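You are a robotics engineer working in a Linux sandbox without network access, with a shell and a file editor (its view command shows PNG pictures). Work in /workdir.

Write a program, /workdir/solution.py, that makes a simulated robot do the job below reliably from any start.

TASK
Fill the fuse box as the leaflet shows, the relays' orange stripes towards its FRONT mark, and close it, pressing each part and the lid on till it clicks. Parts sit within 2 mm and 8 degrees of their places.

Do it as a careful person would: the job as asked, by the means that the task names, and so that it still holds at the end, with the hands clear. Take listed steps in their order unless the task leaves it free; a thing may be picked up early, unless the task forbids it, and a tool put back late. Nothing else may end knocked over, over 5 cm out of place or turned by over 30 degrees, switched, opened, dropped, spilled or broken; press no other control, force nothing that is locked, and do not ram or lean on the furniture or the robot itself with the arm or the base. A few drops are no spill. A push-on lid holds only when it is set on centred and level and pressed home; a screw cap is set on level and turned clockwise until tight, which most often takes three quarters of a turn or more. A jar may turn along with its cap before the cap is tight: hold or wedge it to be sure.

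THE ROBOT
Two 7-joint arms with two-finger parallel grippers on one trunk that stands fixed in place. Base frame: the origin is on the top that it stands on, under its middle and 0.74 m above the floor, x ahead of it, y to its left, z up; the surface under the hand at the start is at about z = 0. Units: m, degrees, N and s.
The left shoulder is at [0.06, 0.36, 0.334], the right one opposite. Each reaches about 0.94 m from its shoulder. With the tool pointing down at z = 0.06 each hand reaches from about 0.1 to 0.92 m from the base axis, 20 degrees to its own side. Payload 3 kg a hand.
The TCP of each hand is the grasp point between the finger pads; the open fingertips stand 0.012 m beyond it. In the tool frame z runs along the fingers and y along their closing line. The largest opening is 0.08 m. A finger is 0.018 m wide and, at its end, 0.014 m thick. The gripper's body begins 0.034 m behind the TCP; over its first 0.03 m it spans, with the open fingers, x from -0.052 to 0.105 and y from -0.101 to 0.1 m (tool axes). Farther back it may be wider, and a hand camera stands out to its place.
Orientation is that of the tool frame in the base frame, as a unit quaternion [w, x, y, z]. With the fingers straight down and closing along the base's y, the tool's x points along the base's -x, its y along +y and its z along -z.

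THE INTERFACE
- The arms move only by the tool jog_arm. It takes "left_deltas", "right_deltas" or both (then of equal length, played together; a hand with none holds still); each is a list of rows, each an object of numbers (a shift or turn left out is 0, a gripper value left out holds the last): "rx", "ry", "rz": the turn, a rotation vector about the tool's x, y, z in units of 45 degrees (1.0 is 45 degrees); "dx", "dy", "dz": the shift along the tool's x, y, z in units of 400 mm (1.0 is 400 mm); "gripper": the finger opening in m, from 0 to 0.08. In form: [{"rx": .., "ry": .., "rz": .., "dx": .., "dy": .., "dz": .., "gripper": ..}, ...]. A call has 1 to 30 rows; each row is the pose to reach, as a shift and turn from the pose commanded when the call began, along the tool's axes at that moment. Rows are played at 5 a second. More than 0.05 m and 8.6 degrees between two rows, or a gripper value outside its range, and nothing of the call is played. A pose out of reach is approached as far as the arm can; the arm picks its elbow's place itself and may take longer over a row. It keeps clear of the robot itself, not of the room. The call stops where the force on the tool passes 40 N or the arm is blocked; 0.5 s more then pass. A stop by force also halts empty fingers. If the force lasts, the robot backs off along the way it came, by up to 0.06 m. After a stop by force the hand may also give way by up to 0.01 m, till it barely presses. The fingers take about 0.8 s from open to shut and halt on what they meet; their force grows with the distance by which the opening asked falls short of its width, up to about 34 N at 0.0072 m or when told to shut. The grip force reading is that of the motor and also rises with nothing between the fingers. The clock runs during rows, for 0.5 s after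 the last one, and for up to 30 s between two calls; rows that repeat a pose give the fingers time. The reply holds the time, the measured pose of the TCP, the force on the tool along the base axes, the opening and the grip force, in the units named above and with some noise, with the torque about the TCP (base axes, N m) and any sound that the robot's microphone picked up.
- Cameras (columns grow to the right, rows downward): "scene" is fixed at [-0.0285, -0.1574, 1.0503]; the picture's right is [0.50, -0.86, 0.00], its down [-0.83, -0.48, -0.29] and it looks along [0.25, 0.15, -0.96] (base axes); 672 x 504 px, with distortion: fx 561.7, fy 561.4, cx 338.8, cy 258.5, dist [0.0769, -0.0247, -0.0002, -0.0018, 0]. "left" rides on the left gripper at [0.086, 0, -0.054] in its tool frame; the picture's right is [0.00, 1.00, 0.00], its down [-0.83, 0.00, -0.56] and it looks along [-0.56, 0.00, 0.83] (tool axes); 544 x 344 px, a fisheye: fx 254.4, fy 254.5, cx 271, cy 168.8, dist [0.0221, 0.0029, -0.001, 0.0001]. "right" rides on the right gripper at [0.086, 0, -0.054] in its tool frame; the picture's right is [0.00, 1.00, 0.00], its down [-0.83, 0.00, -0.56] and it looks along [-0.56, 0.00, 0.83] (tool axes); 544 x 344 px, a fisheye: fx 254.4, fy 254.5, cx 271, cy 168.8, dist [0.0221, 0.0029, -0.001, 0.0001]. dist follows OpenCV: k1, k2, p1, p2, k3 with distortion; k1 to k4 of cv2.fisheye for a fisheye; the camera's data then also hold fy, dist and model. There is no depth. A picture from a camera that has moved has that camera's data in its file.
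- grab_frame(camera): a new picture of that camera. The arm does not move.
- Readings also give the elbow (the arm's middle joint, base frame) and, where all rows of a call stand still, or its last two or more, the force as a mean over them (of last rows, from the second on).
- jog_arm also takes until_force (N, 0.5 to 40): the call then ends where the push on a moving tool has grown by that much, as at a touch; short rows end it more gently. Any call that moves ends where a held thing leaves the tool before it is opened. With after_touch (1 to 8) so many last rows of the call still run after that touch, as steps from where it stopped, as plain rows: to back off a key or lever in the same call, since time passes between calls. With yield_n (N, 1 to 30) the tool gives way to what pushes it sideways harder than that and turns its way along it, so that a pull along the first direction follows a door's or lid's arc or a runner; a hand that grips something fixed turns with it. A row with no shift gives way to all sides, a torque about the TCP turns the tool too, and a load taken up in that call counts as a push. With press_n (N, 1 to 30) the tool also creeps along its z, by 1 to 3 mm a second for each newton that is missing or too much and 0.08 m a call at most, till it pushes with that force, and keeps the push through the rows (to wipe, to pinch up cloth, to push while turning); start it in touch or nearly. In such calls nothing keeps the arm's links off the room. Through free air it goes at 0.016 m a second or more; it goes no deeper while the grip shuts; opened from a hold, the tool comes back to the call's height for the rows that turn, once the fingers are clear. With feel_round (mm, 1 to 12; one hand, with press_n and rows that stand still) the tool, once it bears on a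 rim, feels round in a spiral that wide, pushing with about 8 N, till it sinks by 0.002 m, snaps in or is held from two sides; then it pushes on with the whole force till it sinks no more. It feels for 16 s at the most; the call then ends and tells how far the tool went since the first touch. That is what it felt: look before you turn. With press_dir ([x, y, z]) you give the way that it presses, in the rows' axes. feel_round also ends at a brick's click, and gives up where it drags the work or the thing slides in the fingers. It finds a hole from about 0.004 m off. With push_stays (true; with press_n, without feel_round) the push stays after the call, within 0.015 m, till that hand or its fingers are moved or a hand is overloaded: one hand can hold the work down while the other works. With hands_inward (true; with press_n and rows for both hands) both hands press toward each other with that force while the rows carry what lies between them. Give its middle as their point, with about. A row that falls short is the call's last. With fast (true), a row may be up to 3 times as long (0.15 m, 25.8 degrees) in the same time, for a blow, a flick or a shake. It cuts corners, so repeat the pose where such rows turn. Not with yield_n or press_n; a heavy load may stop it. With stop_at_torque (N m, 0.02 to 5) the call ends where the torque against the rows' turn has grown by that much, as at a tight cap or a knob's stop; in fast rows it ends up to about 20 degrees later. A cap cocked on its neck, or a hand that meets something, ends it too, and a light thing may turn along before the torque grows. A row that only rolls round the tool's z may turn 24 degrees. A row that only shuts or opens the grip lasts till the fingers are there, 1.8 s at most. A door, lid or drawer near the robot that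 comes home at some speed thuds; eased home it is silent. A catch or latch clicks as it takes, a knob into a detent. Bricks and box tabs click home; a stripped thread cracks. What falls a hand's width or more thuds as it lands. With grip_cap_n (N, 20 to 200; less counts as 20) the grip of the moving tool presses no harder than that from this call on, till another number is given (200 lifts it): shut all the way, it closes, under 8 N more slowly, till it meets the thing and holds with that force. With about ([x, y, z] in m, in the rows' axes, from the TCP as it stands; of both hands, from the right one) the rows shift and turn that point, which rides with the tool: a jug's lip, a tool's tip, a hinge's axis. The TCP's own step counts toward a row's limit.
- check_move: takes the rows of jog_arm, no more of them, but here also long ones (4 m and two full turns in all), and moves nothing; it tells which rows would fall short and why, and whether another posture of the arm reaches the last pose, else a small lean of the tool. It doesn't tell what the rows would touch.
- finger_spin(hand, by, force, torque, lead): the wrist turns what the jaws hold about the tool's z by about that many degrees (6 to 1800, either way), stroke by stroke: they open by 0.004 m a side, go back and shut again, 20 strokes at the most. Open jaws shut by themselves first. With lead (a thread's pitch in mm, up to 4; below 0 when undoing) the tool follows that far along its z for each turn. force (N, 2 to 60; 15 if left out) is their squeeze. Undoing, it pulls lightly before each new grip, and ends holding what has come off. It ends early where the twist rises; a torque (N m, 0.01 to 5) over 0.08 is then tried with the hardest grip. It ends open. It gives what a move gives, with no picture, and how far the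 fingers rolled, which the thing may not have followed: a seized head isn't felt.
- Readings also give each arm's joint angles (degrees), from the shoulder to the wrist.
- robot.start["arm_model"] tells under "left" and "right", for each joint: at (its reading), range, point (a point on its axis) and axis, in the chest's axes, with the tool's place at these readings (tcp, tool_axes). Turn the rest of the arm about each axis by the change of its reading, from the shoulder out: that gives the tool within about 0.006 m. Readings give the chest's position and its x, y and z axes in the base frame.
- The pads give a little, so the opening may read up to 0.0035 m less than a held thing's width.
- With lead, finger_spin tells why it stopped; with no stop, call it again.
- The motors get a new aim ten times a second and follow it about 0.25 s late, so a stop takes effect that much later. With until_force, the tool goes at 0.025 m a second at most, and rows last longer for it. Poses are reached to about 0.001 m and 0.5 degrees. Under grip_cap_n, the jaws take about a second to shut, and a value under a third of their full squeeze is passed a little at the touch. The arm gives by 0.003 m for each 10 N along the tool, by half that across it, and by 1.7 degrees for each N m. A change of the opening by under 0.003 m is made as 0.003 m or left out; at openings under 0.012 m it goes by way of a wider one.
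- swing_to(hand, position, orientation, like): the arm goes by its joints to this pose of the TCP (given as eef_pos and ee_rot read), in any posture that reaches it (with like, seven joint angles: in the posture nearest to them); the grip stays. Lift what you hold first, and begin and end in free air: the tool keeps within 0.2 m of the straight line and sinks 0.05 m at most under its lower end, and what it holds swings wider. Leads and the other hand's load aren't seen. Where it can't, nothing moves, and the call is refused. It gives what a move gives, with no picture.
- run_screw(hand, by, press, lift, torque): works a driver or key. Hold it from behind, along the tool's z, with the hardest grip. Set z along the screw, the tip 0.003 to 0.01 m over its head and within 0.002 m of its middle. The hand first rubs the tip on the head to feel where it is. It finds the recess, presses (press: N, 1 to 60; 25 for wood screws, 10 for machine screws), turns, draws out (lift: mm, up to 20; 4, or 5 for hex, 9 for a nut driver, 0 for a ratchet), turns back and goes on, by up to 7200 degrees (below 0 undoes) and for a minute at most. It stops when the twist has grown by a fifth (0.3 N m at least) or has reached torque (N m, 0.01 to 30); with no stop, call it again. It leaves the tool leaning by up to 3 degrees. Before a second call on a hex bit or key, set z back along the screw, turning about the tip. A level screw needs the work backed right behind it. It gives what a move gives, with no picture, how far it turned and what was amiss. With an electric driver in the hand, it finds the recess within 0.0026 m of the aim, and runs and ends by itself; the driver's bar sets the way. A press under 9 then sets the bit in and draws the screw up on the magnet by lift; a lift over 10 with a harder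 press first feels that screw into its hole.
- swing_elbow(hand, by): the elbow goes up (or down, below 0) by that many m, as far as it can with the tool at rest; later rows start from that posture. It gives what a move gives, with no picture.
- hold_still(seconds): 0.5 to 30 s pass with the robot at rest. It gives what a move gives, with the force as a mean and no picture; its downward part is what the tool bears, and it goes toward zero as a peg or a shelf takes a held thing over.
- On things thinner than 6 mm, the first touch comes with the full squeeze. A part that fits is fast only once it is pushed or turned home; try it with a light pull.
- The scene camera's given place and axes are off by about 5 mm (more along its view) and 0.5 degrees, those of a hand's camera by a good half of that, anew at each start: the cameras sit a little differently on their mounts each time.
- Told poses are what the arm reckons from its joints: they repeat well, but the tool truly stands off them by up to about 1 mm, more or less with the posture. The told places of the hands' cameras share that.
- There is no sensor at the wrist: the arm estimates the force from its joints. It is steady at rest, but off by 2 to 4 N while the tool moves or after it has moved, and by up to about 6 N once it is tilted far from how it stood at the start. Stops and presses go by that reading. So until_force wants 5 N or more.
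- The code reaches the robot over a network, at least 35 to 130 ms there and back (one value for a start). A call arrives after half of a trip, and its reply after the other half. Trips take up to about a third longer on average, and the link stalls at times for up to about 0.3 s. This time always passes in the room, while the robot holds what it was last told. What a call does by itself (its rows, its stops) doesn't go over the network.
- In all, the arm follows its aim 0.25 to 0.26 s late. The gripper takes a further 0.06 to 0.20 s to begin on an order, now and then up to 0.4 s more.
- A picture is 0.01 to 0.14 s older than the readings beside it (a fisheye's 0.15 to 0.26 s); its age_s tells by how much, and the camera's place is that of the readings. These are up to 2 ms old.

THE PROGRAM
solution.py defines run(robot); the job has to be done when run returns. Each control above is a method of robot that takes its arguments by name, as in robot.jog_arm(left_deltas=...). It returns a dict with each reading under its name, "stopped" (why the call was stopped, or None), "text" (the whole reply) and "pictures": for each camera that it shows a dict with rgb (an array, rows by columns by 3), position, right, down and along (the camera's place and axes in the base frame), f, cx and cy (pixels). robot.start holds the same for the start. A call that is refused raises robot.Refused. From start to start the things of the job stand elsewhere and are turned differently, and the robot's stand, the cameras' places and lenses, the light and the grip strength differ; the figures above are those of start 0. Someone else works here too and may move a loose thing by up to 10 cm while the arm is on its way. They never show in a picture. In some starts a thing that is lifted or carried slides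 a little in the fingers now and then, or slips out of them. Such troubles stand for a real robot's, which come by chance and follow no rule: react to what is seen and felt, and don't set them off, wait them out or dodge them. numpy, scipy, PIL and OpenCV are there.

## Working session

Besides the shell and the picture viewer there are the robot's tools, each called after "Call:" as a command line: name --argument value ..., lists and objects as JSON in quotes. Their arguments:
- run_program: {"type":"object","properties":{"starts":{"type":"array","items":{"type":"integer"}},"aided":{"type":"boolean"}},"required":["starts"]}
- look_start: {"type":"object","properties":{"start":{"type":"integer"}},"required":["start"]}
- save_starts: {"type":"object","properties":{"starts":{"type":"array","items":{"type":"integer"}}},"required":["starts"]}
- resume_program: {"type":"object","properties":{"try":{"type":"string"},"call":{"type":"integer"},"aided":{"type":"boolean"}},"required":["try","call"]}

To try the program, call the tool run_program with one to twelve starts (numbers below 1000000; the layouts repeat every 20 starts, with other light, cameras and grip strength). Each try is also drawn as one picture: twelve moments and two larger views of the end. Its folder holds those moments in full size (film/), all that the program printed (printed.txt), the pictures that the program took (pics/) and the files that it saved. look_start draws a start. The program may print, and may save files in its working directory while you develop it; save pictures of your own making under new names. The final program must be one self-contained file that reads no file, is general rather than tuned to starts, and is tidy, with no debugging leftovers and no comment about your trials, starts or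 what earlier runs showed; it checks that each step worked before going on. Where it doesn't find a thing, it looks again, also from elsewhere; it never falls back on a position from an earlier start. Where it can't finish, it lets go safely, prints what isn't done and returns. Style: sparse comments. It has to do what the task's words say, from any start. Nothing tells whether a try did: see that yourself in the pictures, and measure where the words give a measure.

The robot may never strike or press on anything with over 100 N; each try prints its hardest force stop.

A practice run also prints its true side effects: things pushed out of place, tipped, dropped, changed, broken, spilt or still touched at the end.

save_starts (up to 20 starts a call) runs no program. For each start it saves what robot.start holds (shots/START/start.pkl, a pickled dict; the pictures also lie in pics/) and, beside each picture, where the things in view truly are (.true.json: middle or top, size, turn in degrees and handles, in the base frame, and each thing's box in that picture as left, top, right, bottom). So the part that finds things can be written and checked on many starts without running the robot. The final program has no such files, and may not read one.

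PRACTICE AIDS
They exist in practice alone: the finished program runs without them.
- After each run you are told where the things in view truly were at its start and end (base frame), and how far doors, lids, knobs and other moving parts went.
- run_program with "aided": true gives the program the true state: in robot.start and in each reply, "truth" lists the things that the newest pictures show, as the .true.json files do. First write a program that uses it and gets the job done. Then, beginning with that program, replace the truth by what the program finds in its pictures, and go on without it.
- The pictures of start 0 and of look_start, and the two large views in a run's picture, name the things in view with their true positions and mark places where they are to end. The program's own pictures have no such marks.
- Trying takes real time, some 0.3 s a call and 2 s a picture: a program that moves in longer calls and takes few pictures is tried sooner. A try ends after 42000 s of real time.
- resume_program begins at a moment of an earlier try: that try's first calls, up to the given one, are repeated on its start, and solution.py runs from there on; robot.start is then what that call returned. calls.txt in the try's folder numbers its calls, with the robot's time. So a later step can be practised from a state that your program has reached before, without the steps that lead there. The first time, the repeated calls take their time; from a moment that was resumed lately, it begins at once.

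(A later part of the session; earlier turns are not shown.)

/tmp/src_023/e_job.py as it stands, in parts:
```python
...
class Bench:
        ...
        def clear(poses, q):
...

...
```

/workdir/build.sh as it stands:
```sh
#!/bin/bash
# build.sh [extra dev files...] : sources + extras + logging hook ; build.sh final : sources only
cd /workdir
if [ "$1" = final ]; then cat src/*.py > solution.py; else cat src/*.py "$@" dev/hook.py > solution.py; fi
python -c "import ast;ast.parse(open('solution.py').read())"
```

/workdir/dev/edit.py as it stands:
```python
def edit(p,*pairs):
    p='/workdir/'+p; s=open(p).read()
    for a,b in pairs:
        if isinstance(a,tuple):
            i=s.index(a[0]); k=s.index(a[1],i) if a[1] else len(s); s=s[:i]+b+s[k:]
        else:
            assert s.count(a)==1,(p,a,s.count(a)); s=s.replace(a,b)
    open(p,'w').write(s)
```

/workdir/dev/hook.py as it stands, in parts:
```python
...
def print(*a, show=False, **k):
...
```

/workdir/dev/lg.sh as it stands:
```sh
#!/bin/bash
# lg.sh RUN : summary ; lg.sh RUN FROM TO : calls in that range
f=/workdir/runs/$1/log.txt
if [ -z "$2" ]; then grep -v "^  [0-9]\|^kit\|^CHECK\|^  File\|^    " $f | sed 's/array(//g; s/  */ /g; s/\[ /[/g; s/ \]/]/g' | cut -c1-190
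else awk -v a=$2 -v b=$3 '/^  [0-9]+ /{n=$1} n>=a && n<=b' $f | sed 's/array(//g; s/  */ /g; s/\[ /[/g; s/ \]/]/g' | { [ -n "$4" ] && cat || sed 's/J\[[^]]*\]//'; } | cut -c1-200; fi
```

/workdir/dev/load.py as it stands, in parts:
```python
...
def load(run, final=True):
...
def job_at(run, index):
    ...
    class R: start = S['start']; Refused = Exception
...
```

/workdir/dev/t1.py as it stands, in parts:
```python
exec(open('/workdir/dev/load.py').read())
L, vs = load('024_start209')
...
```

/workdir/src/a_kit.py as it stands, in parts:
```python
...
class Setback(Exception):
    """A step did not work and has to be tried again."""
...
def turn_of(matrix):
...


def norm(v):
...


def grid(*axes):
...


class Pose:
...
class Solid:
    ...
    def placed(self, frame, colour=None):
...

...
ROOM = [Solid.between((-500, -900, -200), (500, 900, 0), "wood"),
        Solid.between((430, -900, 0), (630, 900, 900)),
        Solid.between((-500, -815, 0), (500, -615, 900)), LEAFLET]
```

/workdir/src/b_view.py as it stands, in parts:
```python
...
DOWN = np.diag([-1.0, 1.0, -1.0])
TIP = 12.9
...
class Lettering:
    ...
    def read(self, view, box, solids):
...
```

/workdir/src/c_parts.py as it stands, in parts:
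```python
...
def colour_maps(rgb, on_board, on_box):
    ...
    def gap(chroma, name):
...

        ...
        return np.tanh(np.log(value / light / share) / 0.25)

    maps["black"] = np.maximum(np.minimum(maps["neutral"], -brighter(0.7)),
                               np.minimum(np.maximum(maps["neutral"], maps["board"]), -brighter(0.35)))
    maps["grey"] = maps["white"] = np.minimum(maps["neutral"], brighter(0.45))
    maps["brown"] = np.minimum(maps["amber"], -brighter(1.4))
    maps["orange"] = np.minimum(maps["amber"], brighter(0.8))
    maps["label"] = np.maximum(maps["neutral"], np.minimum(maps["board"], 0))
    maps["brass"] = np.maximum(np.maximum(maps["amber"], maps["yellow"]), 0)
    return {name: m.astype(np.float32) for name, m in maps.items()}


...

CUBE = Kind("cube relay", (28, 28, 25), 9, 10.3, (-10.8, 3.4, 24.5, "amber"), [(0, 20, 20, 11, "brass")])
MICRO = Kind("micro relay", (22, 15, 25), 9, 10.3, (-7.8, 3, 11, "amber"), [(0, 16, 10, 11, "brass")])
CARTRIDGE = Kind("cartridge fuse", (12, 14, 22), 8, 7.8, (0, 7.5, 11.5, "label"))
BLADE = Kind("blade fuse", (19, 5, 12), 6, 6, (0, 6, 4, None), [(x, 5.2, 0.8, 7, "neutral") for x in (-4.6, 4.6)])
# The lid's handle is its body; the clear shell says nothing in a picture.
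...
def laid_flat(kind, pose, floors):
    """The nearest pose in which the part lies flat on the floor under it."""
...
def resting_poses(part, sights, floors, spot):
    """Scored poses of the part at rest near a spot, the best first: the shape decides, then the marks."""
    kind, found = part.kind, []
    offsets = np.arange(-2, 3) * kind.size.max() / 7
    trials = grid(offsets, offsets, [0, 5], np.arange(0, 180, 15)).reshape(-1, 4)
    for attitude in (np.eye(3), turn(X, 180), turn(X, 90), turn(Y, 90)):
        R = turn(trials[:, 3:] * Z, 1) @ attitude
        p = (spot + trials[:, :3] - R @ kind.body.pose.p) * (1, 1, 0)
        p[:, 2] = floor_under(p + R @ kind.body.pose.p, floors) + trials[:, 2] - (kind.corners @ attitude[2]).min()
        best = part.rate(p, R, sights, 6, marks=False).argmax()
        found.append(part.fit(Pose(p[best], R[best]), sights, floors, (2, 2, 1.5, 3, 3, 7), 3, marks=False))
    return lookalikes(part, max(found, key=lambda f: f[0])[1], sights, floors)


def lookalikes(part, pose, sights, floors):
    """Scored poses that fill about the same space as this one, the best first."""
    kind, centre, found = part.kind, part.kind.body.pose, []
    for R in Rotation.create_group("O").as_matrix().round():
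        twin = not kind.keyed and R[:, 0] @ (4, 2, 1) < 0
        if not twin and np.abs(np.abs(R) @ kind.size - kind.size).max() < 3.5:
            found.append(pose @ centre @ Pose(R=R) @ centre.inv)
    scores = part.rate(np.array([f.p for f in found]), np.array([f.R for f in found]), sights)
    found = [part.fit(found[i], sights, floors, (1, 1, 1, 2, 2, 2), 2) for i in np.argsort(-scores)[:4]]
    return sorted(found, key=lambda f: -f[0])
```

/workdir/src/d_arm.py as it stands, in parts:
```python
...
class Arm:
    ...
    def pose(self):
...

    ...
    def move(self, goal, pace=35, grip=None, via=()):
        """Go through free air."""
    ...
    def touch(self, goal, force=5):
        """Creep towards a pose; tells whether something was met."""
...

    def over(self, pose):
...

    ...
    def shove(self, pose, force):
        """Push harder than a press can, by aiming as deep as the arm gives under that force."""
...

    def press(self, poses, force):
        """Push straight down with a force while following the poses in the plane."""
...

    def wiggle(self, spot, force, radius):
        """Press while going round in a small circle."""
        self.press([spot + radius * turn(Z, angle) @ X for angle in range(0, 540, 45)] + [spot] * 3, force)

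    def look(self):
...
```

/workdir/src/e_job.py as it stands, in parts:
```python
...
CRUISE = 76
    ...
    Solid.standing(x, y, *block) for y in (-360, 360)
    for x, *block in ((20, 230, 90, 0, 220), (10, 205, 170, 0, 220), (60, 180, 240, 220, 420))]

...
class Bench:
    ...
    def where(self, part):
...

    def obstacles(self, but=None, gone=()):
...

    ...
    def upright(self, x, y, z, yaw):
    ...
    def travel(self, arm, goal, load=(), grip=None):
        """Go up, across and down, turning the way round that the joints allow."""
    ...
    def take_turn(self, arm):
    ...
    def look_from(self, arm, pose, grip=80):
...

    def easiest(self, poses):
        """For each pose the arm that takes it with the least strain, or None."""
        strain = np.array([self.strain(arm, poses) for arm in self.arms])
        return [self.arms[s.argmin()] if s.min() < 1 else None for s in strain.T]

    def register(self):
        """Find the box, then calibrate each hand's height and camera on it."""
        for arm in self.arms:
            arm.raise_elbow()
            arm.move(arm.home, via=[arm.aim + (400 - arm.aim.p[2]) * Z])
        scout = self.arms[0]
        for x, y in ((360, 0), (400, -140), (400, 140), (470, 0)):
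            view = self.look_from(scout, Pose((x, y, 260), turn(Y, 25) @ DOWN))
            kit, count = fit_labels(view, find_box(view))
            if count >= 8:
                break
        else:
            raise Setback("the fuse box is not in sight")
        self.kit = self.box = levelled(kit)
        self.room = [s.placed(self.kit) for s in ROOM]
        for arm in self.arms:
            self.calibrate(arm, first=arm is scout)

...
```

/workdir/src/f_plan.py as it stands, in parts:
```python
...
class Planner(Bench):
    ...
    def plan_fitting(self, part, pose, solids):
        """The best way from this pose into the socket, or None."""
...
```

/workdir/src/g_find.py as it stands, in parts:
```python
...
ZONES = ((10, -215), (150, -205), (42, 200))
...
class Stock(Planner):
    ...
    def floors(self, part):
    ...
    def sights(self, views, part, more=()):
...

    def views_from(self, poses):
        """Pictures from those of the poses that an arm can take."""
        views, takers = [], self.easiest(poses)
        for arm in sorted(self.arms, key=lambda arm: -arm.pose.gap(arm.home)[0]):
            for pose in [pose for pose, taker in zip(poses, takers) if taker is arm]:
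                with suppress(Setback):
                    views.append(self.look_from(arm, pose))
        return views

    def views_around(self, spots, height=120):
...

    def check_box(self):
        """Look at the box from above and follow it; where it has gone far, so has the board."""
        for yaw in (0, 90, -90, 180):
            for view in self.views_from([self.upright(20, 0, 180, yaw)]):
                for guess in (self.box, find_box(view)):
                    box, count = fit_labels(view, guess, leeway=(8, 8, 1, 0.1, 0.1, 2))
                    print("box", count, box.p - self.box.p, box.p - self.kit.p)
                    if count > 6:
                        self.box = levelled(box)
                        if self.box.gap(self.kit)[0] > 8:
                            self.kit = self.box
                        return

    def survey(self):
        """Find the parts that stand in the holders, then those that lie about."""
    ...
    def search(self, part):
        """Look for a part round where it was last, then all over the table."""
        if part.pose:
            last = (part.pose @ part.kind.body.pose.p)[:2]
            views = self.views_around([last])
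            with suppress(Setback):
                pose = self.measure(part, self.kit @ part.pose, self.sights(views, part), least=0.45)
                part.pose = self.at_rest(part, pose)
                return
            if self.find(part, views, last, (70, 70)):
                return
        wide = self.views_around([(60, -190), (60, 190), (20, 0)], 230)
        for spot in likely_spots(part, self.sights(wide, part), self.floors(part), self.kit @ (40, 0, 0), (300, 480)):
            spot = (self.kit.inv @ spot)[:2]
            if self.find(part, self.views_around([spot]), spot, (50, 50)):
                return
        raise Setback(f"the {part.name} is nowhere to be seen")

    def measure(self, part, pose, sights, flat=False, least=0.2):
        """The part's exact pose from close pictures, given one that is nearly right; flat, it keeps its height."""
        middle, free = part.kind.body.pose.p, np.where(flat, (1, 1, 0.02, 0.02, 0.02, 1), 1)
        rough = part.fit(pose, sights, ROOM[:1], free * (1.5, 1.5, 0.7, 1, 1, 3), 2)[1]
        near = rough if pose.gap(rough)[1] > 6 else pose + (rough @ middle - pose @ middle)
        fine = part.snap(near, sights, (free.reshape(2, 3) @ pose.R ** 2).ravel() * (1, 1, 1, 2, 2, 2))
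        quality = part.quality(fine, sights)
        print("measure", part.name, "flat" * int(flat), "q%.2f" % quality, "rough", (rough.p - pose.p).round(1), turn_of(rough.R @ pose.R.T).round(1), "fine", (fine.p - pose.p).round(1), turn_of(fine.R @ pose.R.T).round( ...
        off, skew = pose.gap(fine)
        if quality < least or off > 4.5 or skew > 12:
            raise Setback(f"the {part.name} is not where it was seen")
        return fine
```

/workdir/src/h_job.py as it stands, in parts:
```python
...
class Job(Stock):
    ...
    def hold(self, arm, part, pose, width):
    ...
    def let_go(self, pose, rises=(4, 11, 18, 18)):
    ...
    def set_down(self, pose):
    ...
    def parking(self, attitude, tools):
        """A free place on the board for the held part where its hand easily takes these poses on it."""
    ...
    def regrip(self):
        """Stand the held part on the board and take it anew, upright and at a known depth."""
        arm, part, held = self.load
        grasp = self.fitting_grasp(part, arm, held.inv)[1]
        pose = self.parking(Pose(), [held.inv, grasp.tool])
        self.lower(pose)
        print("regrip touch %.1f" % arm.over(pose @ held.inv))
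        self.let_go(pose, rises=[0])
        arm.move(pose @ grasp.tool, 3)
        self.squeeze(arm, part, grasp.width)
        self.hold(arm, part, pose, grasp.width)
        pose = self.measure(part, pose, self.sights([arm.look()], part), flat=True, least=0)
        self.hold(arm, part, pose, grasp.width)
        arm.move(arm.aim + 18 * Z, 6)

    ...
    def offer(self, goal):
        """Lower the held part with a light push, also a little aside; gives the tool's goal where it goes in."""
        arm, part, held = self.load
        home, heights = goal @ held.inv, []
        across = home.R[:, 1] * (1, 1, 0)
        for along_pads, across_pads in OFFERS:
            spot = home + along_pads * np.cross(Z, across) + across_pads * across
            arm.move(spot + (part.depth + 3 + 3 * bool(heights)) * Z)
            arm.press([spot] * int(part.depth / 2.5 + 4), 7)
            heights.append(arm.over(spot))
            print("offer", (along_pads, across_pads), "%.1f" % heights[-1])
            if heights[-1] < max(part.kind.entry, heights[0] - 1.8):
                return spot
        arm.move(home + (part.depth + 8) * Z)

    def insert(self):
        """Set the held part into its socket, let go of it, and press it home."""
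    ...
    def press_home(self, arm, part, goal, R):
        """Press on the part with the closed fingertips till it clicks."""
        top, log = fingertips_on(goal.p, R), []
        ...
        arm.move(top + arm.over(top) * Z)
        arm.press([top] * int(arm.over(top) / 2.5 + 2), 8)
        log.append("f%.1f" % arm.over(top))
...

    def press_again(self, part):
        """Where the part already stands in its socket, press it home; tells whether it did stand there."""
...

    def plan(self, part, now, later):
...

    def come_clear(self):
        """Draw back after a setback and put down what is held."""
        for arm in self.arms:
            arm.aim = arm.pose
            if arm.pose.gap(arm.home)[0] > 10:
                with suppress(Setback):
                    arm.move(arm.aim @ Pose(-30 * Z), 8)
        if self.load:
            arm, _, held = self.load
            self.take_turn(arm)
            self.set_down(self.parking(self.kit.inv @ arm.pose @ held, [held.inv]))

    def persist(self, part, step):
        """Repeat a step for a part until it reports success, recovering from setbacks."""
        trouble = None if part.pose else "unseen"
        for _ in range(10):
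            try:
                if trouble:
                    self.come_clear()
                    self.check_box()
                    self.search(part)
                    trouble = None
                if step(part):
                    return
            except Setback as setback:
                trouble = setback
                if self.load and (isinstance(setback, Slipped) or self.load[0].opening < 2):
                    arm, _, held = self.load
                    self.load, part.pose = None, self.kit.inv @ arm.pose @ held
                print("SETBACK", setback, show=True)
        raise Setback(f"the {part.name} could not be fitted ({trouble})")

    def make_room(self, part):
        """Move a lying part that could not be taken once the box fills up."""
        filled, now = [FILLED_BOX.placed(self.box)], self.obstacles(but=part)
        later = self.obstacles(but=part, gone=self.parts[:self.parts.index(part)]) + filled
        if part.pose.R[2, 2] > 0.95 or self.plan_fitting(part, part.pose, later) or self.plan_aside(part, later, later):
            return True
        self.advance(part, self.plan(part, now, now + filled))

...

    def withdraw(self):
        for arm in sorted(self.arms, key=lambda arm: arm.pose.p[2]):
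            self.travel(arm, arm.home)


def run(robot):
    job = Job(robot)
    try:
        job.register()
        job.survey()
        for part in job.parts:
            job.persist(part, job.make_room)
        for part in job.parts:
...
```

```bash
cd /workdir && cat > dev/e1.py <<'EOF'
import sys; sys.path.insert(0, '/workdir/dev')
from edit import edit
edit('src/c_parts.py',
 ('maps["brass"] = np.maximum(np.maximum(maps["amber"], maps["yellow"]), 0)', 'maps["brass"] = np.maximum(np.maximum(maps["amber"], maps["yellow"]), -0.25)'),
 ('9, 10.3, (-10.8', '9, 10, (-10.8'), ('9, 10.3, (-7.8', '9, 10, (-7.8'), ('8, 7.8, (0, 7.5', '8, 7.5, (0, 7.5'), ('(19, 5, 12), 6, 6,', '(19, 5, 12), 6, 6.6,'),
 ('np.argsort(-scores)[:4]]', 'np.argsort(-scores)[:6]]'))
EOF
python dev/e1.py; python dev/t1.py | head -9; for r in 016_start16 020_start103 020_start114 022_start102 013_start101 014_start115 014_start117; do ls runs/$r/log.pkl runs/$r/pics | wc -l; python - <<EOF
import pickle
try:
    L = pickle.load(open('/workdir/runs/$r/log.pkl','rb')); print('$r', list(L.keys()), len(L['views']), L.get('first'), [s['tag'] for s in L.get('states', [])][:4])
except Exception as e: print('$r', e)
EOF
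done
```

```text
[30]
[-26.75 232.56 100.3 ] [{'name': 'black cube relay', 'centre': [0.297, 0.076, 0.045], 'size': [0.028, 0.028, 0.036], 'yaw': -90.0, 'tilt': 0, 'foot_top_z': [0.028, 0.063]}, {'name': 'grey cube relay', 'centre': [0.297, 0.032, 0.045], 'size': [0.028, 0.028, 0.036], 'yaw': -90.0, 'tilt': 0, 'foot_top_z': [0.028, 0.063]}, {'name': 'black cube relay', 'centre': [0.228, 0.224, 0.031], 'size': [0.028, 0.028, 0.036], 'yaw': -87.0, 'tilt': 0, 'foot_top_z': [0.014, 0.049]}]
spot [-30.01 231.01  13.  ] 1
  1424 mid [-24.46 233.4   38.04] up [-0.    0.01  1.  ] [1.   0.02 0.  ] body 1192 q 0.61
  1383 mid [-21.79 233.62  37.59] up [-0.08 -0.03 -1.  ] [ 0.06  1.   -0.04] body 1204 q 0.47
  1308 mid [-22.82 234.43  38.04] up [-0.04 -0.07 -1.  ] [-0.07 -0.99  0.07] body 1093 q 0.41
  1232 mid [-21.45 232.94  37.74] up [-0.12 -0.99  0.07] [-0.13 -0.05 -0.99] body 1187 q 0.50
  1231 mid [-22.17 233.28  36.29] up [-0.11 -0.06 -0.99] [ 0.99 -0.1  -0.1 ] body 1192 q 0.47
  1231 mid [-22.34 233.93  37.76] up [-0.08 -0.07 -0.99] [-0.99  0.15  0.07] body 1094 q 0.41
7
016_start16 [Errno 2] No such file or directory: '/workdir/runs/016_start16/log.pkl'
87
020_start103 ['views', 'notes', 'job', 'kit', 'arms', 'first', 'states'] 39 9 ['survey', 'advance blue micro relay', 'advance blue micro relay', 'advance yellow blade fuse']
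93
020_start114 ['views', 'notes', 'job', 'kit', 'arms', 'first', 'states'] 42 9 ['survey', 'advance blue blade fuse', 'advance blue blade fuse', 'advance blue blade fuse']
9
022_start102 ['views', 'notes'] 0 None []
51
013_start101 ['views', 'notes', 'kit', 'arms', 'first'] 21 9 []
51
014_start115 ['views', 'notes', 'kit', 'arms', 'first'] 21 9 []
51
014_start117 ['views', 'notes', 'kit', 'arms', 'first'] 21 9 []ls: cannot access 'runs/016_start16/log.pkl': No such file or directory
```

```bash
cd /workdir && cat > dev/t2.py <<'EOF'
# survey test on older runs against the truth
exec(open('/workdir/dev/load.py').read())
import builtins
J0 = job_at('024_start205', 0)
def survey_job(run):
    L, vs = load(run); j = job_at('024_start205', 0)
    j.kit = j.box = Pose(*L['kit']); j.room = [s.placed(j.kit) for s in ROOM]
    views = vs[L['first']:L['first'] + 12]
    j.views_around = lambda *a, **k: views
    return j, views
if __name__ == '__main__':
  for run in sys.argv[1:]:
    j, views = survey_job(run); print = lambda *a, **k: None
    t = time.time(); j.survey(); print = builtins.print
    T = {}
    for v in views:
        for e in v.truth or []: T[(e['name'], tuple(np.round(e['centre'], 2)))] = e
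    for p in j.parts[:-1]:
        if not p.pose: print(run, p.name, 'MISSING'); continue
        if np.allclose(p.pose.R, np.eye(3)): continue
        P = j.where(p); mid = P @ (0, 0, -p.kind.height / 2)
        c = [e for e in T.values() if e['name'] == p.name]
        e = min(c, key=lambda e: norm(np.multiply(e['centre'], 1000) - mid), default=None)
        print(run[-3:], p.name, 'up', P.R[:, 2], 'x', P.R[:, 0], e and (np.multiply(e['centre'], 1000) - mid).round(1), e and (e['yaw'], e['tilt']))
EOF
sed -i 's/floors, (1, 1, 1, 2, 2, 2), 2) for i in np.argsort/floors, (2, 2, 1.2, 2, 2, 3), 2) for i in np.argsort/' src/c_parts.py
python dev/t1.py | sed -n 3,6p; (python dev/t2.py 013_start101 020_start103 > /tmp/a.txt 2>&1 &  python dev/t2.py 014_start115 014_start116 014_start117 > /tmp/b.txt 2>&1; wait); cat /tmp/a.txt /tmp/b.txt
```

```text
spot [-30.01 231.01  13.  ] 1
  1473 mid [-24.61 233.72  38.08] up [0.01 0.01 1.  ] [ 1.    0.04 -0.01] body 1210 q 0.61
  1382 mid [-21.43 233.79  37.93] up [-0.07 -0.03 -1.  ] [ 0.06  1.   -0.03] body 1208 q 0.46
  1333 mid [-21.8  234.2   38.33] up [-0.04 -0.06 -1.  ] [-0.04 -1.    0.06] body 1150 q 0.42
101 blue micro relay up [-0.77  0.63  0.  ] x [-0.63 -0.77  0.  ] [0.4 1.  0.5] (-56.0, 90)
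101 yellow blade fuse up [0.82 0.58 0.  ] x [-0.58  0.82 -0.  ] [-0.6 -0.2  0.5] (-148.0, 90)
101 green blade fuse up [ 0.97 -0.25  0.  ] x [0.25 0.97 0.  ] None None
103 blue micro relay up [0.74 0.67 0.  ] x [ 0.67 -0.74  0.  ] [ 0.6 -0.5  0.5] (-154.0, 90)
103 blue micro relay up [ 0.89 -0.45  0.  ] x [-0.45 -0.89  0.  ] [ 0.8 -0.1  0.5] (156.0, 90)
103 yellow blade fuse up [ 0.99  0.17 -0.  ] x [-0.17  0.99  0.  ] [ 0.4 -0.7  0.5] (-172.0, 90)
115 grey cube relay up [ 0. -0.  1.] x [-0.14  0.99  0.  ] [0.6 0.8 1. ] (8.0, 2)
115 brown blade fuse up [-0.98  0.17  0.  ] x [ 0.17  0.98 -0.  ] None None
115 blue blade fuse up [ 0.86  0.5  -0.  ] x [-0.5   0.86  0.  ] [-100.5   -1.8    8.5] (-90.0, 0)
116 blue micro relay up [-0.98  0.19 -0.  ] x [ 0.19  0.98 -0.  ] [ 0.4 -0.6  0.5] (-14.0, 90)
116 red blade fuse up [-1.   -0.02 -0.  ] x [-0.02  1.    0.  ] [ 0.1 -0.7  0.5] (3.0, 90)
116 green blade fuse up [ 0.68 -0.73 -0.  ] x [0.73 0.68 0.  ] None None
116 blue blade fuse up [ 0.28  0.96 -0.  ] x [-0.96  0.28 -0.  ] [0.4 0.1 0.5] (-112.0, 90)
117 black cube relay up [0. 0. 1.] x [-0.7  -0.72  0.  ] [0.5 0.  2. ] (136.0, 1)
117 pink cartridge fuse up [ 0.2  -0.98 -0.  ] x [-0.  0. -1.] [-0.1 -0.1  0. ] (11.0, 90)
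117 blue blade fuse up [-0.19  0.98 -0.  ] x [ 0.98  0.19 -0.  ] [-101.7   -5.     8.5] (-90.0, 0)
```

```bash
cd /workdir && cat > dev/e1.py <<'EOF'
import sys; sys.path.insert(0, '/workdir/dev')
from edit import edit
edit('src/c_parts.py', ('grid(offsets, offsets, [0, 5], np.arange', 'grid(offsets, offsets, [0, 6, 12.5], np.arange'))
edit('src/d_arm.py',
 ('    def wiggle(self', '''    def rest_on(self, spot):
        """Sink over a spot until something bears a light push; gives the height there."""
        for _ in range(3):
            self.press([spot] * int(np.clip(self.over(spot) / 2.5 + 4, 4, 20)), 7.5)
            if self.force[2] > 5:
                break
        return self.over(spot)

    def wiggle(self'''))
edit('src/e_job.py',
 ('(60, 180, 240, 220, 420)', '(55, 160, 240, 220, 420)'),
 (('    def easiest(self', '    def register'), '''    def easiest(self, poses):
        """The first of the poses that an arm takes with ease, and that arm; None where there is none."""
        strain = np.array([self.strain(arm, poses) for arm in self.arms]).T
        return next(((self.arms[s.argmin()], pose) for s, pose in zip(strain, poses) if s.min() < 1), None)

'''))
edit('src/g_find.py',
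 (('    def views_from(self', '    def check_box'), '''    def views_from(self, choices):
        """A picture for each list of poses, where an arm can take one of them."""
        shots, views = list(filter(None, map(self.easiest, choices))), []
        busy = max(self.arms, key=lambda arm: arm.pose.gap(arm.home)[0])
        for arm, pose in sorted(shots, key=lambda shot: shot[0] is not busy):
            with suppress(Setback):
                views.append(self.look_from(arm, pose))
        return views

    def views_around(self, spots, height=120):
        """Pictures of each spot from as many of four sides as the arms can reach."""
        shifts = ((0, 0, 0), (50, 0, 0), (50, 60, 0), (50, -60, 0), (100, 0, 0))
        return self.views_from([self.upright(x, y, height, side + yaw) @ Pose(shift)
                                for shift in shifts for yaw in (0, 30, -30)]
                               for x, y in spots for side in (-90, 0, 90, 180))

'''),
 ('self.views_from([self.upright(20, 0, 180, yaw)])', 'self.views_from([[self.upright(20, 0, 180, yaw)]])'),
 ('last, (70, 70))', 'last, (110, 110))'),
 ('''        middle, free = part.kind.body.pose.p, np.where(flat''', '''        if not sights:
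            raise Setback(f"no picture shows the {part.name}")
        middle, free = part.kind.body.pose.p, np.where(flat'''))
edit('src/h_job.py',
 ('''        pose = self.measure(part, pose, self.sights([arm.look()], part), flat=True, least=0)
        self.hold(arm, part, pose, grasp.width)
''', '''        with suppress(Setback):
            pose = self.measure(part, pose, self.sights([arm.look()], part), flat=True, least=0.1)
            self.hold(arm, part, pose, grasp.width)
'''),
 ('''            arm.press([spot] * int(part.depth / 2.5 + 4), 7)
            heights.append(arm.over(spot))
''', '''            heights.append(arm.rest_on(spot))
'''),
 ('max(part.kind.entry, heights[0] - 1.8)', 'max(part.kind.entry + 0.4, heights[0] - 1.8)'),
 (('        arm.press([top] * int(arm.over(top) / 2.5 + 2), 8)', '    def press_again'), '''        if arm.rest_on(top) < part.kind.entry + 0.3 or self.link.clicked:
            log.append("f%.1f" % arm.over(top))
            arm.press([top] * 6, 28)
            for radius, force in ((0, 34), (1.2, 35), (2, 37)):
                log.append("t%.1f%s" % (arm.over(top), "*" * self.link.clicked))
                if self.link.clicked and arm.over(top) < 0.8:
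                    break
                if radius:
                    arm.wiggle(top, 20, radius)
                arm.shove(top, force)
        part.pose = self.kit.inv @ goal + arm.over(top) * Z
        part.home, self.link.clicked = self.link.clicked or abs(arm.over(top)) < 0.4, False
        print("RESULT", part.name, arm.side, *log, "e%.1f" % arm.over(top), "HOME" if part.home else "FAILED")
        arm.move(top + (arm.over(top) + 14) * Z)
        if not part.home:
            raise Setback(f"the {part.name} did not click home")

'''),
 (('    def come_clear', '    def make_room'), '''    def come_clear(self):
        """Draw back after a setback and put down what is held."""
        for arm in self.arms:
            arm.aim = arm.pose
            if arm.pose.gap(arm.home)[0] > 10:
                with suppress(Setback):
                    arm.move(arm.aim @ Pose(-30 * Z), 8)
        if self.load:
            arm, _, held = self.load
            self.take_turn(arm)
            self.set_down(self.parking(self.kit.inv @ arm.pose @ held, [held.inv]))

    def note_loss(self):
        """Where the fingers have shut on nothing, expect the part on the floor under them."""
        if self.load and self.load[0].opening < 2:
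            (arm, part, held), self.load = self.load, None
            part.pose = self.kit.inv @ laid_flat(part.kind, arm.pose @ held, self.floors(part))

    def persist(self, part, step):
        """Repeat a step for a part until it reports success, recovering from setbacks."""
        trouble = None if part.pose else "unseen"
        for _ in range(10):
            try:
                if trouble:
                    self.come_clear()
                    self.check_box()
                    self.search(part)
                    trouble = None
                if step(part):
                    return
            except Setback as setback:
                trouble = setback
                if self.load and (isinstance(setback, Slipped) or self.load[0].opening < 2):
                    (arm, _, held), self.load = self.load, None
                    part.pose = self.kit.inv @ laid_flat(part.kind, arm.pose @ held, self.floors(part))
                print("SETBACK", setback, show=True)
        raise Setback(f"the {part.name} could not be fitted ({trouble})")

'''),
 (('    def note_loss', '    def persist'), ''),
 (('    def withdraw', 'def run'), '''    def withdraw(self):
        """Leave what is still held on the nearest support below, and take both hands clear."""
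        if self.load:
            arm, _, held = self.load
            arm.aim = arm.pose
            arm.touch(arm.aim + -arm.aim.p[2] * Z)
            self.let_go(arm.pose @ held)
        for arm in sorted(self.arms, key=lambda arm: arm.pose.p[2]):
            self.travel(arm, arm.home)


'''))
EOF
python dev/e1.py; grep -n "easiest\|views_from" src/*.py; sed -n '/def touch/,/^$/p' src/d_arm.py
```

```text
src/e_job.py:100:    def easiest(self, poses):
src/g_find.py:26:    def views_from(self, choices):
src/g_find.py:28:        shots, views = list(filter(None, map(self.easiest, choices))), []
src/g_find.py:38:        return self.views_from([self.upright(x, y, height, side + yaw) @ Pose(shift)
src/g_find.py:45:            for view in self.views_from([[self.upright(20, 0, 180, yaw)]]):
    def touch(self, goal, force=5):
        """Creep towards a pose; tells whether something was met."""
        return self.play(along([self.aim, goal], max(1.5, self.aim.gap(goal)[0] / 25)), until_force=force)
```

```bash
cd /workdir && dev/lg.sh 024_start209 1436 1456; dev/lg.sh 024_start205 1545 1560; cat runs/024_start205/printed.txt | tail -5; ls runs/024_start205 runs/024_start205/film
```

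```text
 1436 2484s l jog5 p[409.9 -9.1 71.4] r[-0.1 0.3 -90.1] F[-1 -2 -3] w13.6  
CHECK 82 insert call 1436
 1437 2486s l jog6 p[409.9 -9.2 118.3] r[-0.3 0.3 -90.1] F[0 -2 -3] w13.6  
 1439 2488s l jog9 p[254.9 -9.7 118.3] r[0.1 0.3 -90.3] F[0 -2 -2] w13.6  
 1440 2489s l jog2 p[255. -9.8 99.9] r[0.1 0.3 -90.3] F[-1 -2 -1] w13.6  
 1441 view 173
insert black lid left labels 22 [0.31 0.35 -0.22] [-0.18 0.64 -0.22] [0.04 -0.03 -0.25]
 1442 2491s l jog2 p[255.2 -10.1 95.4] r[0.1 0.3 -90.3] F[0 -2 -1] w13.6  
 1443 2493s l jog6 p[255.2 -9.4 87.1] r[-0. 0.1 -90.3] F[-3 1 7] w13.6  
offer (0, 0) 1.4
 1444 2494s l jog6 p[255.4 -9.5 86.9] r[0.1 -0. -90.2] F[-4 3 20] w13.6  
pressed 1.2 False
 1445 2496s l jog7 p[254.8 -9.4 104.5] r[-0. -0. -90.2] F[0 -2 -1] w20.6  ['heard: snap']
 1446 2498s l jog2 p[254.8 -9.4 104.5] r[0.1 0.1 -90.2] F[-1 -1 -1] w0.0  
 1447 2499s l jog2 p[254.8 -9.5 104.5] r[0.1 0.1 -90.2] F[0 -1 -1] w0.0  
 1448 2500s l jog5 p[255.1 -9.1 97.8] r[-0. -0. -90.3] F[-1 1 7] w0.0  
 1449 2502s l jog6 p[255.1 -9.2 97.8] r[0.1 -0.3 -90.3] F[-3 4 28] w0.0  
 1450 2504s l jog5 p[255.2 -9.2 97.7] r[0.1 -0.4 -90.3] F[-3 3 33] w0.0  
 1451 2507s l jog15 p[255.3 -9.4 97.8] r[-0. -0.1 -90.3] F[-3 3 20] w0.0  
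 1452 2510s l jog8 p[255.3 -9.4 97.7] r[0.1 -0.4 -90.3] F[-3 3 33] w0.0  
 1453 2513s l jog15 p[255.5 -9.5 97.8] r[0.1 -0.3 -90.3] F[-2 0 19] w0.0  
 1454 2515s l jog8 p[255.5 -9.6 97.7] r[0.1 -0.4 -90.3] F[-2 3 33] w0.0  
RESULT black lid left f1.9 t1.9* t1.8* t1.8* e1.8 FAILED
 1455 2516s l jog2 p[253.9 -6.6 106.6] r[-0. -0. -90.2] F[-1 -2 -1] w0.0  
SETBACK the black lid did not click home
 1456 2518s l jog5 p[253.6 -6.8 138.] r[-0. -0. -90.2] F[-1 -1 -2] w0.0  
 1545 2524s r jog5 p[409.6 -11.2 72.3] r[-0.1 0.1 89.8] F[2 0 -3] w13.6  
CHECK 85 insert call 1545
 1546 2526s r jog6 p[409.9 -10.4 119.8] r[-0.1 0.1 89.8] F[1 2 -3] w13.6  
 1548 2529s r jog9 p[254.5 -9. 119.6] r[-0.1 0.1 89.8] F[1 2 -2] w13.6  
 1549 2530s r jog2 p[254.7 -9.2 101.6] r[-0.1 0.1 90.] F[0 2 -2] w13.6  
 1550 view 178
insert black lid right labels 21 [0.78 -0.26 0.36] [0.21 0.48 0.36] [-0.07 -0. -0.09]
 1551 2531s r jog2 p[255.1 -10.1 96.3] r[-0.1 0.1 89.8] F[1 2 -2] w13.6  
 1552 2533s r jog6 p[255.4 -9.4 87.9] r[-0.1 0.1 89.8] F[-1 0 7] w13.6  
offer (0, 0) 1.6
 1553 2535s r jog6 p[255.5 -10. 86.8] r[-0.3 0.1 89.8] F[-3 -1 19] w13.6  ['heard: snap']
pressed 0.5 True
 1554 2537s r jog7 p[255. -10.3 104.1] r[-0.1 0. 89.8] F[2 1 -2] w20.6  
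 1555 2538s r jog2 p[255. -10.3 104.1] r[-0.1 0. 89.8] F[2 2 -2] w0.0  
 1556 2539s r jog2 p[255.7 -9.7 103.4] r[-0.1 0. 89.8] F[1 1 -1] w0.0  
 1557 2541s r jog5 p[255.4 -10. 96.3] r[-0.1 0. 89.8] F[-2 -2 8] w0.0  
 1558 2542s r jog6 p[255.4 -10. 96.3] r[-0.1 -0.3 89.8] F[-2 -4 28] w0.0  
RESULT black lid right f0.5 t0.5* e0.5 HOME
 1559 2543s r jog2 p[254. -12. 107.6] r[-0.1 0. 89.8] F[0 1 -1] w0.0  
SETBACK the brown blade fuse does not find its socket
SETBACK the brown blade fuse is not where it was seen
SETBACK the blue blade fuse does not find its socket
SETBACK the blue blade fuse does not find its socket
real 5183 cpu 163 views 179
runs/024_start205:
calls.txt
film
film.png
log.pkl
log.txt
pics
printed.txt
solution.py

runs/024_start205/film:
00_0s.png
01_52s.png
02_142s.png
03_225s.png
04_427s.png
05_656s.png
06_897s.png
07_1108s.png
08_1516s.png
09_1863s.png
10_2415s.png
11_2549s.png
```

```bash
cd /workdir && cat > dev/t3.py <<'EOF'
exec(open('/workdir/dev/load.py').read())
L = pickle.load(open('/workdir/runs/024_start202/log.pkl', 'rb'))
print([(i, s['tag']) for i, s in enumerate(L['states'])])
i = [i for i, s in enumerate(L['states']) if s['tag'].startswith('advance black')][-1]
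j = job_at('024_start202', i); part = j.parts[2]; solids = j.obstacles(but=part)
t = time.time(); plan = j.plan_fitting(part, part.pose, solids) or j.plan(part, solids, solids)
print(plan.action, plan.arm.side, plan.cost, time.time() - t)
tool = j.where(part) @ plan.grasp.tool; back = max(45, CRUISE - 4 + TIP - tool.p[2])
print(tool.p, turn_of(tool.R @ DOWN.T), j.strain(plan.arm, [tool @ Pose((s, 0, -back)) for s in (-55, -35, 25, 0)], 36))
j.look_from = lambda arm, pose: print(arm.side, (j.kit.inv @ pose).p, turn_of(pose.R @ DOWN.T).round())
t = time.time(); j.views_around([(-28, 235)]); print(time.time() - t)
t = time.time(); j.views_around(ZONES); print(time.time() - t)
EOF
python dev/t3.py
```

```text
[(0, 'survey'), (1, 'advance red blade fuse'), (2, 'search red blade fuse'), (3, 'advance black cube relay'), (4, 'insert'), (5, 'advance grey cube relay'), (6, 'insert'), (7, 'advance black cube relay'), (8, 'search black cube relay')]
aside right 1.7817367365869292 43.09021496772766
[178.88 275.46  39.4 ] [  0.     0.   179.81] [inf inf  0. inf]
right [ 48.96 248.3  120.  ] [  -0.   -0. -120.]
right [ -3.  191.7 120. ] [  0.   0. 120.]
right [ 22. 235. 120.] [  0.   0. 180.]
0.39669251441955566
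right [ 150. -205.  120.] [ 0.  0. 90.]
right [ 42. 200. 120.] [ -0.  -0. -90.]
right [ 42. 200. 120.] [ 0.  0. -0.]
right [ 42. 200. 120.] [ 0.  0. 90.]
right [ 42. 200. 120.] [  0.   0. 180.]
left [  10. -215.  120.] [ -0.  -0. -90.]
left [  10. -215.  120.] [ 0.  0. -0.]
left [  10. -215.  120.] [ 0.  0. 90.]
left [  10. -215.  120.] [  0.   0. 180.]
left [ 150. -205.  120.] [ -0.  -0. -90.]
left [ 150. -205.  120.] [ 0.  0. -0.]
left [ 150. -205.  120.] [  0.   0. 180.]
0.594597578048706
```

```bash
cd /workdir && ./build.sh
```

```text
(no output)
```

Call:
run_program --starts '[302,315,317]' --aided true

```text
start 302: the program ran to its end; ended at 1146 s after 443 calls; force stops 0; side effects: none; picture: runs/025_start302/film.png
truly, at the start (base frame, m): black cube relay middle [0.247, 0.275, 0.031], turned -90.0 degrees; grey cube relay middle [0.317, 0.275, 0.031], turned -90.0 degrees; black cube relay middle [0.177, 0.275, 0.031], turned -90.0 degrees; blue micro relay middle [0.317, 0.208, 0.031], turned -90.0 degrees; white micro relay middle [0.177, 0.208, 0.031], turned -90.0 degrees; blue micro relay middle [0.247, 0.208, 0.031], turned -90.0 degrees; green cartridge fuse middle [0.382, -0.142, 0.023], turned -90.0 degrees; pink cartridge fuse middle [0.313, -0.109, 0.018], turned -3.0 degrees; yellow cartridge fuse middle [0.382, -0.188, 0.023], turned -90.0 degrees; blue cartridge fuse middle [0.332, -0.21, 0.023], turned -90.0 degrees; red cartridge fuse middle [0.332, -0.165, 0.023], turned -90.0 degrees; red blade fuse middle [0.271, -0.132, 0.015], turned 136.0 degrees; blue blade fuse middle [0.177, -0.184, 0.023], turned -90.0 degrees; orange blade fuse middle [0.252, -0.22, 0.023], turned -90.0 degrees; yellow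 blade fuse middle [0.177, -0.112, 0.023], turned -90.0 degrees; red blade fuse middle [0.177, -0.22, 0.023], turned -90.0 degrees
truly, at the end (base frame, m): black cube relay middle [0.248, 0.126, 0.045], turned -90.0 degrees; grey cube relay middle [0.247, 0.082, 0.045], turned -90.0 degrees; black cube relay middle [0.177, 0.275, 0.031], turned -90.0 degrees; blue micro relay middle [0.317, 0.208, 0.031], turned -90.0 degrees; white micro relay middle [0.177, 0.208, 0.031], turned -90.0 degrees; blue micro relay middle [0.247, 0.208, 0.031], turned -90.0 degrees; green cartridge fuse middle [0.382, -0.142, 0.023], turned -90.0 degrees; pink cartridge fuse middle [0.313, -0.109, 0.018], turned -3.0 degrees; yellow cartridge fuse middle [0.382, -0.188, 0.023], turned -90.0 degrees; blue cartridge fuse middle [0.332, -0.21, 0.023], turned -90.0 degrees; red cartridge fuse middle [0.332, -0.165, 0.023], turned -90.0 degrees; red blade fuse middle [0.287, -0.133, 0.015], turned 170.0 degrees; blue blade fuse middle [0.177, -0.184, 0.023], turned -90.0 degrees; orange blade fuse middle [0.252, -0.22, 0.023], turned -90.0 degrees; yellow blade fuse middle [0.177, -0.112, 0.023], turned -90.0 degrees; red blade fuse middle [0.177, -0.22, 0.023], turned -90.0 degrees
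SETBACK no free way for the right hand
SETBACK the right hand fell short
SETBACK the right hand fell short
SETBACK the right hand fell short
SETBACK the right hand fell short
SETBACK the right hand fell short
SETBACK the right hand fell short
SETBACK the right hand fell short
SETBACK the right hand fell short
SETBACK the right hand fell short
SETBACK the right hand fell short
Stopped: the black cube relay could not be fitted (the right hand fell short). Not fitted: black cube relay, blue micro relay, white micro relay, blue micro relay, green cartridge fuse, pink cartridge fuse, yellow cartridge fuse, blue cartridge fuse, red cartridge fuse, red blade fuse, blue blade fuse, orange blade fuse, yellow blade fuse, red blade fuse, green blade fuse, brown blade fuse, blue blade fuse, black lid
real 1527 cpu 447 views 83

start 315: the program ran to its end; ended at 741 s after 251 calls; force stops 0; side effects: none; picture: runs/025_start315/film.png
truly, at the start (base frame, m): black cube relay middle [0.297, 0.225, 0.031], turned -90.0 degrees; grey cube relay middle [0.346, 0.231, 0.031], turned 8.0 degrees; black cube relay middle [0.227, 0.225, 0.031], turned -90.0 degrees; blue micro relay middle [0.367, 0.158, 0.031], turned -90.0 degrees; white micro relay middle [0.227, 0.158, 0.031], turned -90.0 degrees; blue micro relay middle [0.297, 0.158, 0.031], turned -90.0 degrees; green cartridge fuse middle [0.432, -0.192, 0.023], turned -90.0 degrees; pink cartridge fuse middle [0.382, -0.17, 0.023], turned -90.0 degrees; yellow cartridge fuse middle [0.432, -0.238, 0.023], turned -90.0 degrees; blue cartridge fuse middle [0.382, -0.26, 0.023], turned -90.0 degrees; red cartridge fuse middle [0.382, -0.215, 0.023], turned -90.0 degrees; red blade fuse middle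 [0.302, -0.198, 0.023], turned -90.0 degrees; blue blade fuse middle [0.227, -0.234, 0.023], turned -90.0 degrees; orange blade fuse middle [0.302, -0.27, 0.023], turned -90.0 degrees; yellow blade fuse middle [0.227, -0.162, 0.023], turned -90.0 degrees; red blade fuse middle [0.227, -0.27, 0.023], turned -90.0 degrees
truly, at the end (base frame, m): black cube relay middle [0.297, 0.225, 0.031], turned -90.0 degrees; grey cube relay middle [0.346, 0.231, 0.031], turned 8.0 degrees; black cube relay middle [0.227, 0.225, 0.031], turned -90.0 degrees; blue micro relay middle [0.367, 0.158, 0.031], turned -90.0 degrees; white micro relay middle [0.227, 0.158, 0.031], turned -90.0 degrees; blue micro relay middle [0.297, 0.158, 0.031], turned -90.0 degrees; green cartridge fuse middle [0.432, -0.192, 0.023], turned -90.0 degrees; pink cartridge fuse middle [0.382, -0.17, 0.023], turned -90.0 degrees; yellow cartridge fuse middle [0.432, -0.238, 0.023], turned -90.0 degrees; blue cartridge fuse middle [0.382, -0.26, 0.023], turned -90.0 degrees; red cartridge fuse middle [0.382, -0.215, 0.023], turned -90.0 degrees; red blade fuse middle [0.302, -0.198, 0.023], turned -90.0 degrees; blue blade fuse middle [0.227, -0.234, 0.023], turned -90.0 degrees; orange blade fuse middle [0.302, -0.27, 0.023], turned -90.0 degrees; yellow blade fuse middle [0.227, -0.162, 0.023], turned -90.0 degrees; red blade fuse middle [0.227, -0.27, 0.023], turned -90.0 degrees
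SETBACK no way to take the grey cube relay
SETBACK no way to take the grey cube relay
SETBACK no way to take the grey cube relay
SETBACK no way to take the grey cube relay
SETBACK no way to take the grey cube relay
SETBACK no way to take the grey cube relay
SETBACK no way to take the grey cube relay
SETBACK no way to take the grey cube relay
SETBACK no way to take the grey cube relay
SETBACK no way to take the grey cube relay
Stopped: the grey cube relay could not be fitted (no way to take the grey cube relay). Not fitted: black cube relay, grey cube relay, black cube relay, blue micro relay, white micro relay, blue micro relay, green cartridge fuse, pink cartridge fuse, yellow cartridge fuse, blue cartridge fuse, red cartridge fuse, red blade fuse, blue blade fuse, orange blade fuse, yellow blade fuse, red blade fuse, green blade fuse, brown blade fuse, blue blade fuse, black lid
real 1524 cpu 831 views 57

start 317: the program ran to its end; ended at 1193 s after 712 calls; force stops 2, the hardest at 66 N; side effects: none; picture: runs/025_start317/film.png
truly, at the start (base frame, m): black cube relay middle [0.313, 0.161, 0.032], turned 138.0 degrees; grey cube relay middle [0.367, 0.175, 0.031], turned -90.0 degrees; black cube relay middle [0.227, 0.175, 0.031], turned -90.0 degrees; blue micro relay middle [0.367, 0.108, 0.031], turned -90.0 degrees; white micro relay middle [0.227, 0.108, 0.031], turned -90.0 degrees; blue micro relay middle [0.297, 0.108, 0.031], turned -90.0 degrees; green cartridge fuse middle [0.432, -0.242, 0.023], turned -90.0 degrees; pink cartridge fuse middle [0.362, -0.235, 0.018], turned 11.0 degrees; yellow cartridge fuse middle [0.432, -0.288, 0.023], turned -90.0 degrees; blue cartridge fuse middle [0.382, -0.31, 0.023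], turned -90.0 degrees; red cartridge fuse middle [0.382, -0.265, 0.023], turned -90.0 degrees; red blade fuse middle [0.302, -0.248, 0.023], turned -90.0 degrees; blue blade fuse middle [0.227, -0.284, 0.023], turned -90.0 degrees; orange blade fuse middle [0.302, -0.32, 0.023], turned -90.0 degrees; yellow blade fuse middle [0.227, -0.212, 0.023], turned -90.0 degrees; red blade fuse middle [0.227, -0.32, 0.023], turned -90.0 degrees
truly, at the end (base frame, m): black cube relay middle [0.298, -0.063, 0.045], turned -90.0 degrees; grey cube relay middle [0.298, -0.019, 0.045], turned -89.0 degrees; black cube relay middle [0.298, 0.025, 0.045], turned -90.0 degrees; blue micro relay middle [0.298, -0.155, 0.045], turned -90.0 degrees; white micro relay middle [0.298, -0.127, 0.045], turned -89.0 degrees; blue micro relay middle [0.298, -0.099, 0.045], turned -89.0 degrees; green cartridge fuse middle [0.257, 0.025, 0.052], turned -90.0 degrees; pink cartridge fuse middle [0.257, -0.018, 0.052], turned 90.0 degrees; yellow cartridge fuse middle [0.257, -0.062, 0.052], turned -90.0 degrees; blue cartridge fuse middle [0.257, -0.105, 0.052], turned -90.0 degrees; red cartridge fuse middle [0.257, -0.148, 0.052], turned -90.0 degrees; red blade fuse middle [0.219, 0.033, 0.049], turned -90.0 degrees; blue blade fuse middle [0.219, 0.006, 0.049], turned -90.0 degrees; orange blade fuse middle [0.219, -0.021, 0.049], turned -90.0 degrees; yellow blade fuse middle [0.219, -0.048, 0.049], turned -90.0 degrees; red blade fuse middle [0.219, -0.075, 0.049], turned -90.0 degrees
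real 2314 cpu 105 views 89
```

```bash
cd /workdir && python dev/brief.py 025_start317 | cut -c1-200; grep -n "stopped" runs/025_start317/log.txt | grep -v "touch\|push on" | sed 's/J\[[^]]*\]//; s/  */ /g' | cut -c1-220 | head; python dev/brief.py 025_start302 | cut -c1-200 | head -12
```

```text
025_start317 find[5906] ( ([ 57.21, 220.83, 48. ]), ([ 0., -0., 1.]), ([-0.71, -0.7 , 0. ])) find[3993] ( ([ 107.91, -186.04, 18. ]), ([ 0.19, -0.98, -0. ]), ([-0., 0., -1. find[3194] ( ([ 70.56, -210
82 149s black cube fit right 0.9 q0.63 L20 o7.0 p3.5 f3.2 t-0.6* e-0.6 HOME 
110 224s grey cube fit right 0.9 q0.42 L26 o7.1 p4.2 f3.6 t-0.3* e-0.3 HOME 
135 264s black cube fit right 1.1 q0.71 L29 o6.9 p3.2 f3.3 t-0.2* e-0.2 HOME 
160 307s blue micro fit right 1.1 q0.74 L27 o9.8 p9.7 f3.5 t-0.3* e-0.3 HOME 
187 351s white micro fit right 1.3 q0.59 L23 o10.2 p10.2 f2.4 t-0.4* e-0.4 HOME 
214 395s blue micro fit left 0.9 q0.74 L18 o5.8 p0.4* f0.4 t-0.1* e-0.1 HOME 
242 439s green cartr fit left 1.0 q0.75 L11 o5.9 p0.2* f-0.1 t-0.2* e-0.2 HOME 
267 476s pink cartr pass left 2.1 q0.93 q0.52 RG0.1 q0.75 L22 o6.2 p2.3 f2.0 t-0.5* e-0.5 HOME 
323 574s yello cartr fit left 1.0 q0.46 L20 o4.8 p0.3* f-0.6 t-1.1* e-1.1 HOME 
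354 622s blue cartr fit left 1.0 q0.72 L19 o6.1 p0.1* f0.3 t-0.2* e-0.2 HOME 
380 661s red cartr fit left 1.0 q0.47 L19 o5.9 p-0.0* f0.1 t-0.1* e-0.1 HOME 
406 698s red blade fit left 1.1 q0.65 L21 o6.1 p2.9 f2.3 t-0.2* e-0.2 HOME 
432 736s blue blade fit left 1.0 q0.61 L21 o5.8 p5.8 f2.3 t1.9 t0.6* e0.6 HOME 
462 785s orang blade fit left 1.0 q0.70 L24 o5.9 p2.8 f2.2 t0.1* e0.1 HOME 
489 828s yello blade fit left 1.0 q0.71 L24 o6.0 p2.7 f2.5 t2.2 t2.1 t0.1* e0.1 HOME 
519 874s red blade fit left 1.0 q0.57 L20 o6.2 p3.6 f3.5 t0.1* e0.1 HOME 
546 917s green blade fit left 1.0 q0.56 L20 o5.7 p2.8 f2.3 t0.0* e0.0 HOME 
574 961s brown blade fit left 1.0 q0.62 L18 o5.9 p2.1* f1.1 t0.3* e0.3 HOME 
605 1010s blue blade aside left 6.3 q0.91 
623 1047s blue blade pass right 3.6 q0.83 q0.39 RG-1.1 q0.56 L12 o5.8 p0.7* f0.5 t0.2* e0.2 HOME 
682 1148s black lid fit left 0.8 q0.90 L20 o1.7 p0.5* f0.4 t0.4* e0.4 HOME 
real 2314 cpu 105 views 89
7: 9 19s r jog17 p[255.8 -40.1 62.6] r[0.1 0.2 0. ] F[ 0 -1 2] w0.0 stopped in row 13 (right hand): the force on the tool changed by as much as was asked; the commanded pose now 
20: 28 51s l jog17 p[256.1 -81.7 62.2] r[0.2 0.1 0.2] F[-1 -2 0] w0.0 stopped in row 12 (left hand): the force on the tool changed by as much as was asked; the commanded pose now l 
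340: 303 543s r jog12 p[456.4 175.5 40.9] r[ -0.1 0. -30. ] F[ 0 -2 2] w10.7 stopped in row 12 (right hand): the force on the tool changed by as much as was asked; the commanded pose now 
501: 430 734s l jog6 p[218.3 33.4 70. ] r[-0.5 0.1 0.1] F[ 0 -1 -3] w4.6 stopped in row 4 (left hand): the force on the tool passed its limit at 45 N (the readings are from after the ['heard: snap']
539: 461 784s l jog5 p[217.8 5.9 70.8] r[ -1.1 0.2 179.8] F[-1 0 2] w0.0 stopped in row 5 (left hand): the force on the tool passed its limit at 66 N (the readings are from after the ['heard: snap']
737: 622 1045s l jog12 p[428.3 97.6 27.4] r[ 0.1 0.4 -49.1] F[-1 -1 -3] w11.0 stopped in row 9 (left hand): the force on the tool changed by as much as was asked; the commanded pose now li 
778: 661 1118s l jog12 p[454.1 150.5 37.2] r[ -0.6 -0. -150. ] F[-1 -1 -1] w3.8 stopped in row 11 (left hand): the force on the tool changed by as much as was asked; the commanded pose now l 
025_start302 find[3791] ( ([ 106.42, -160.24, 18. ]), ([-0.06, -1. , -0. ]), ([-0., 0., -1.] find[2769] ( ([ 71.33, -179.08, 14.5 ]), ([ 0.69, -0.72, -0. ]), ([0.72, 0.69,  
92 189s red blade drag left 0.0 q0.88 q0.82 
120 271s black cube fit right 0.9 
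   !124 no free way for the right hand q0.63 
148 345s black cube fit right 0.9 q0.67 L23 o7.0 p2.3 f2.7 t0.1* e0.1 HOME 
175 390s grey cube fit right 0.9 q0.45 L26 o6.0 p2.4 f2.4 t0.1* e0.1 HOME 
200 429s black cube aside right 1.8 
   !206 the right hand fell short q0.72 
225 505s black cube aside right 1.8 
   !232 the right hand fell short q0.62 
251 580s black cube aside right 1.8 
   !258 the right hand fell short q0.70 
```

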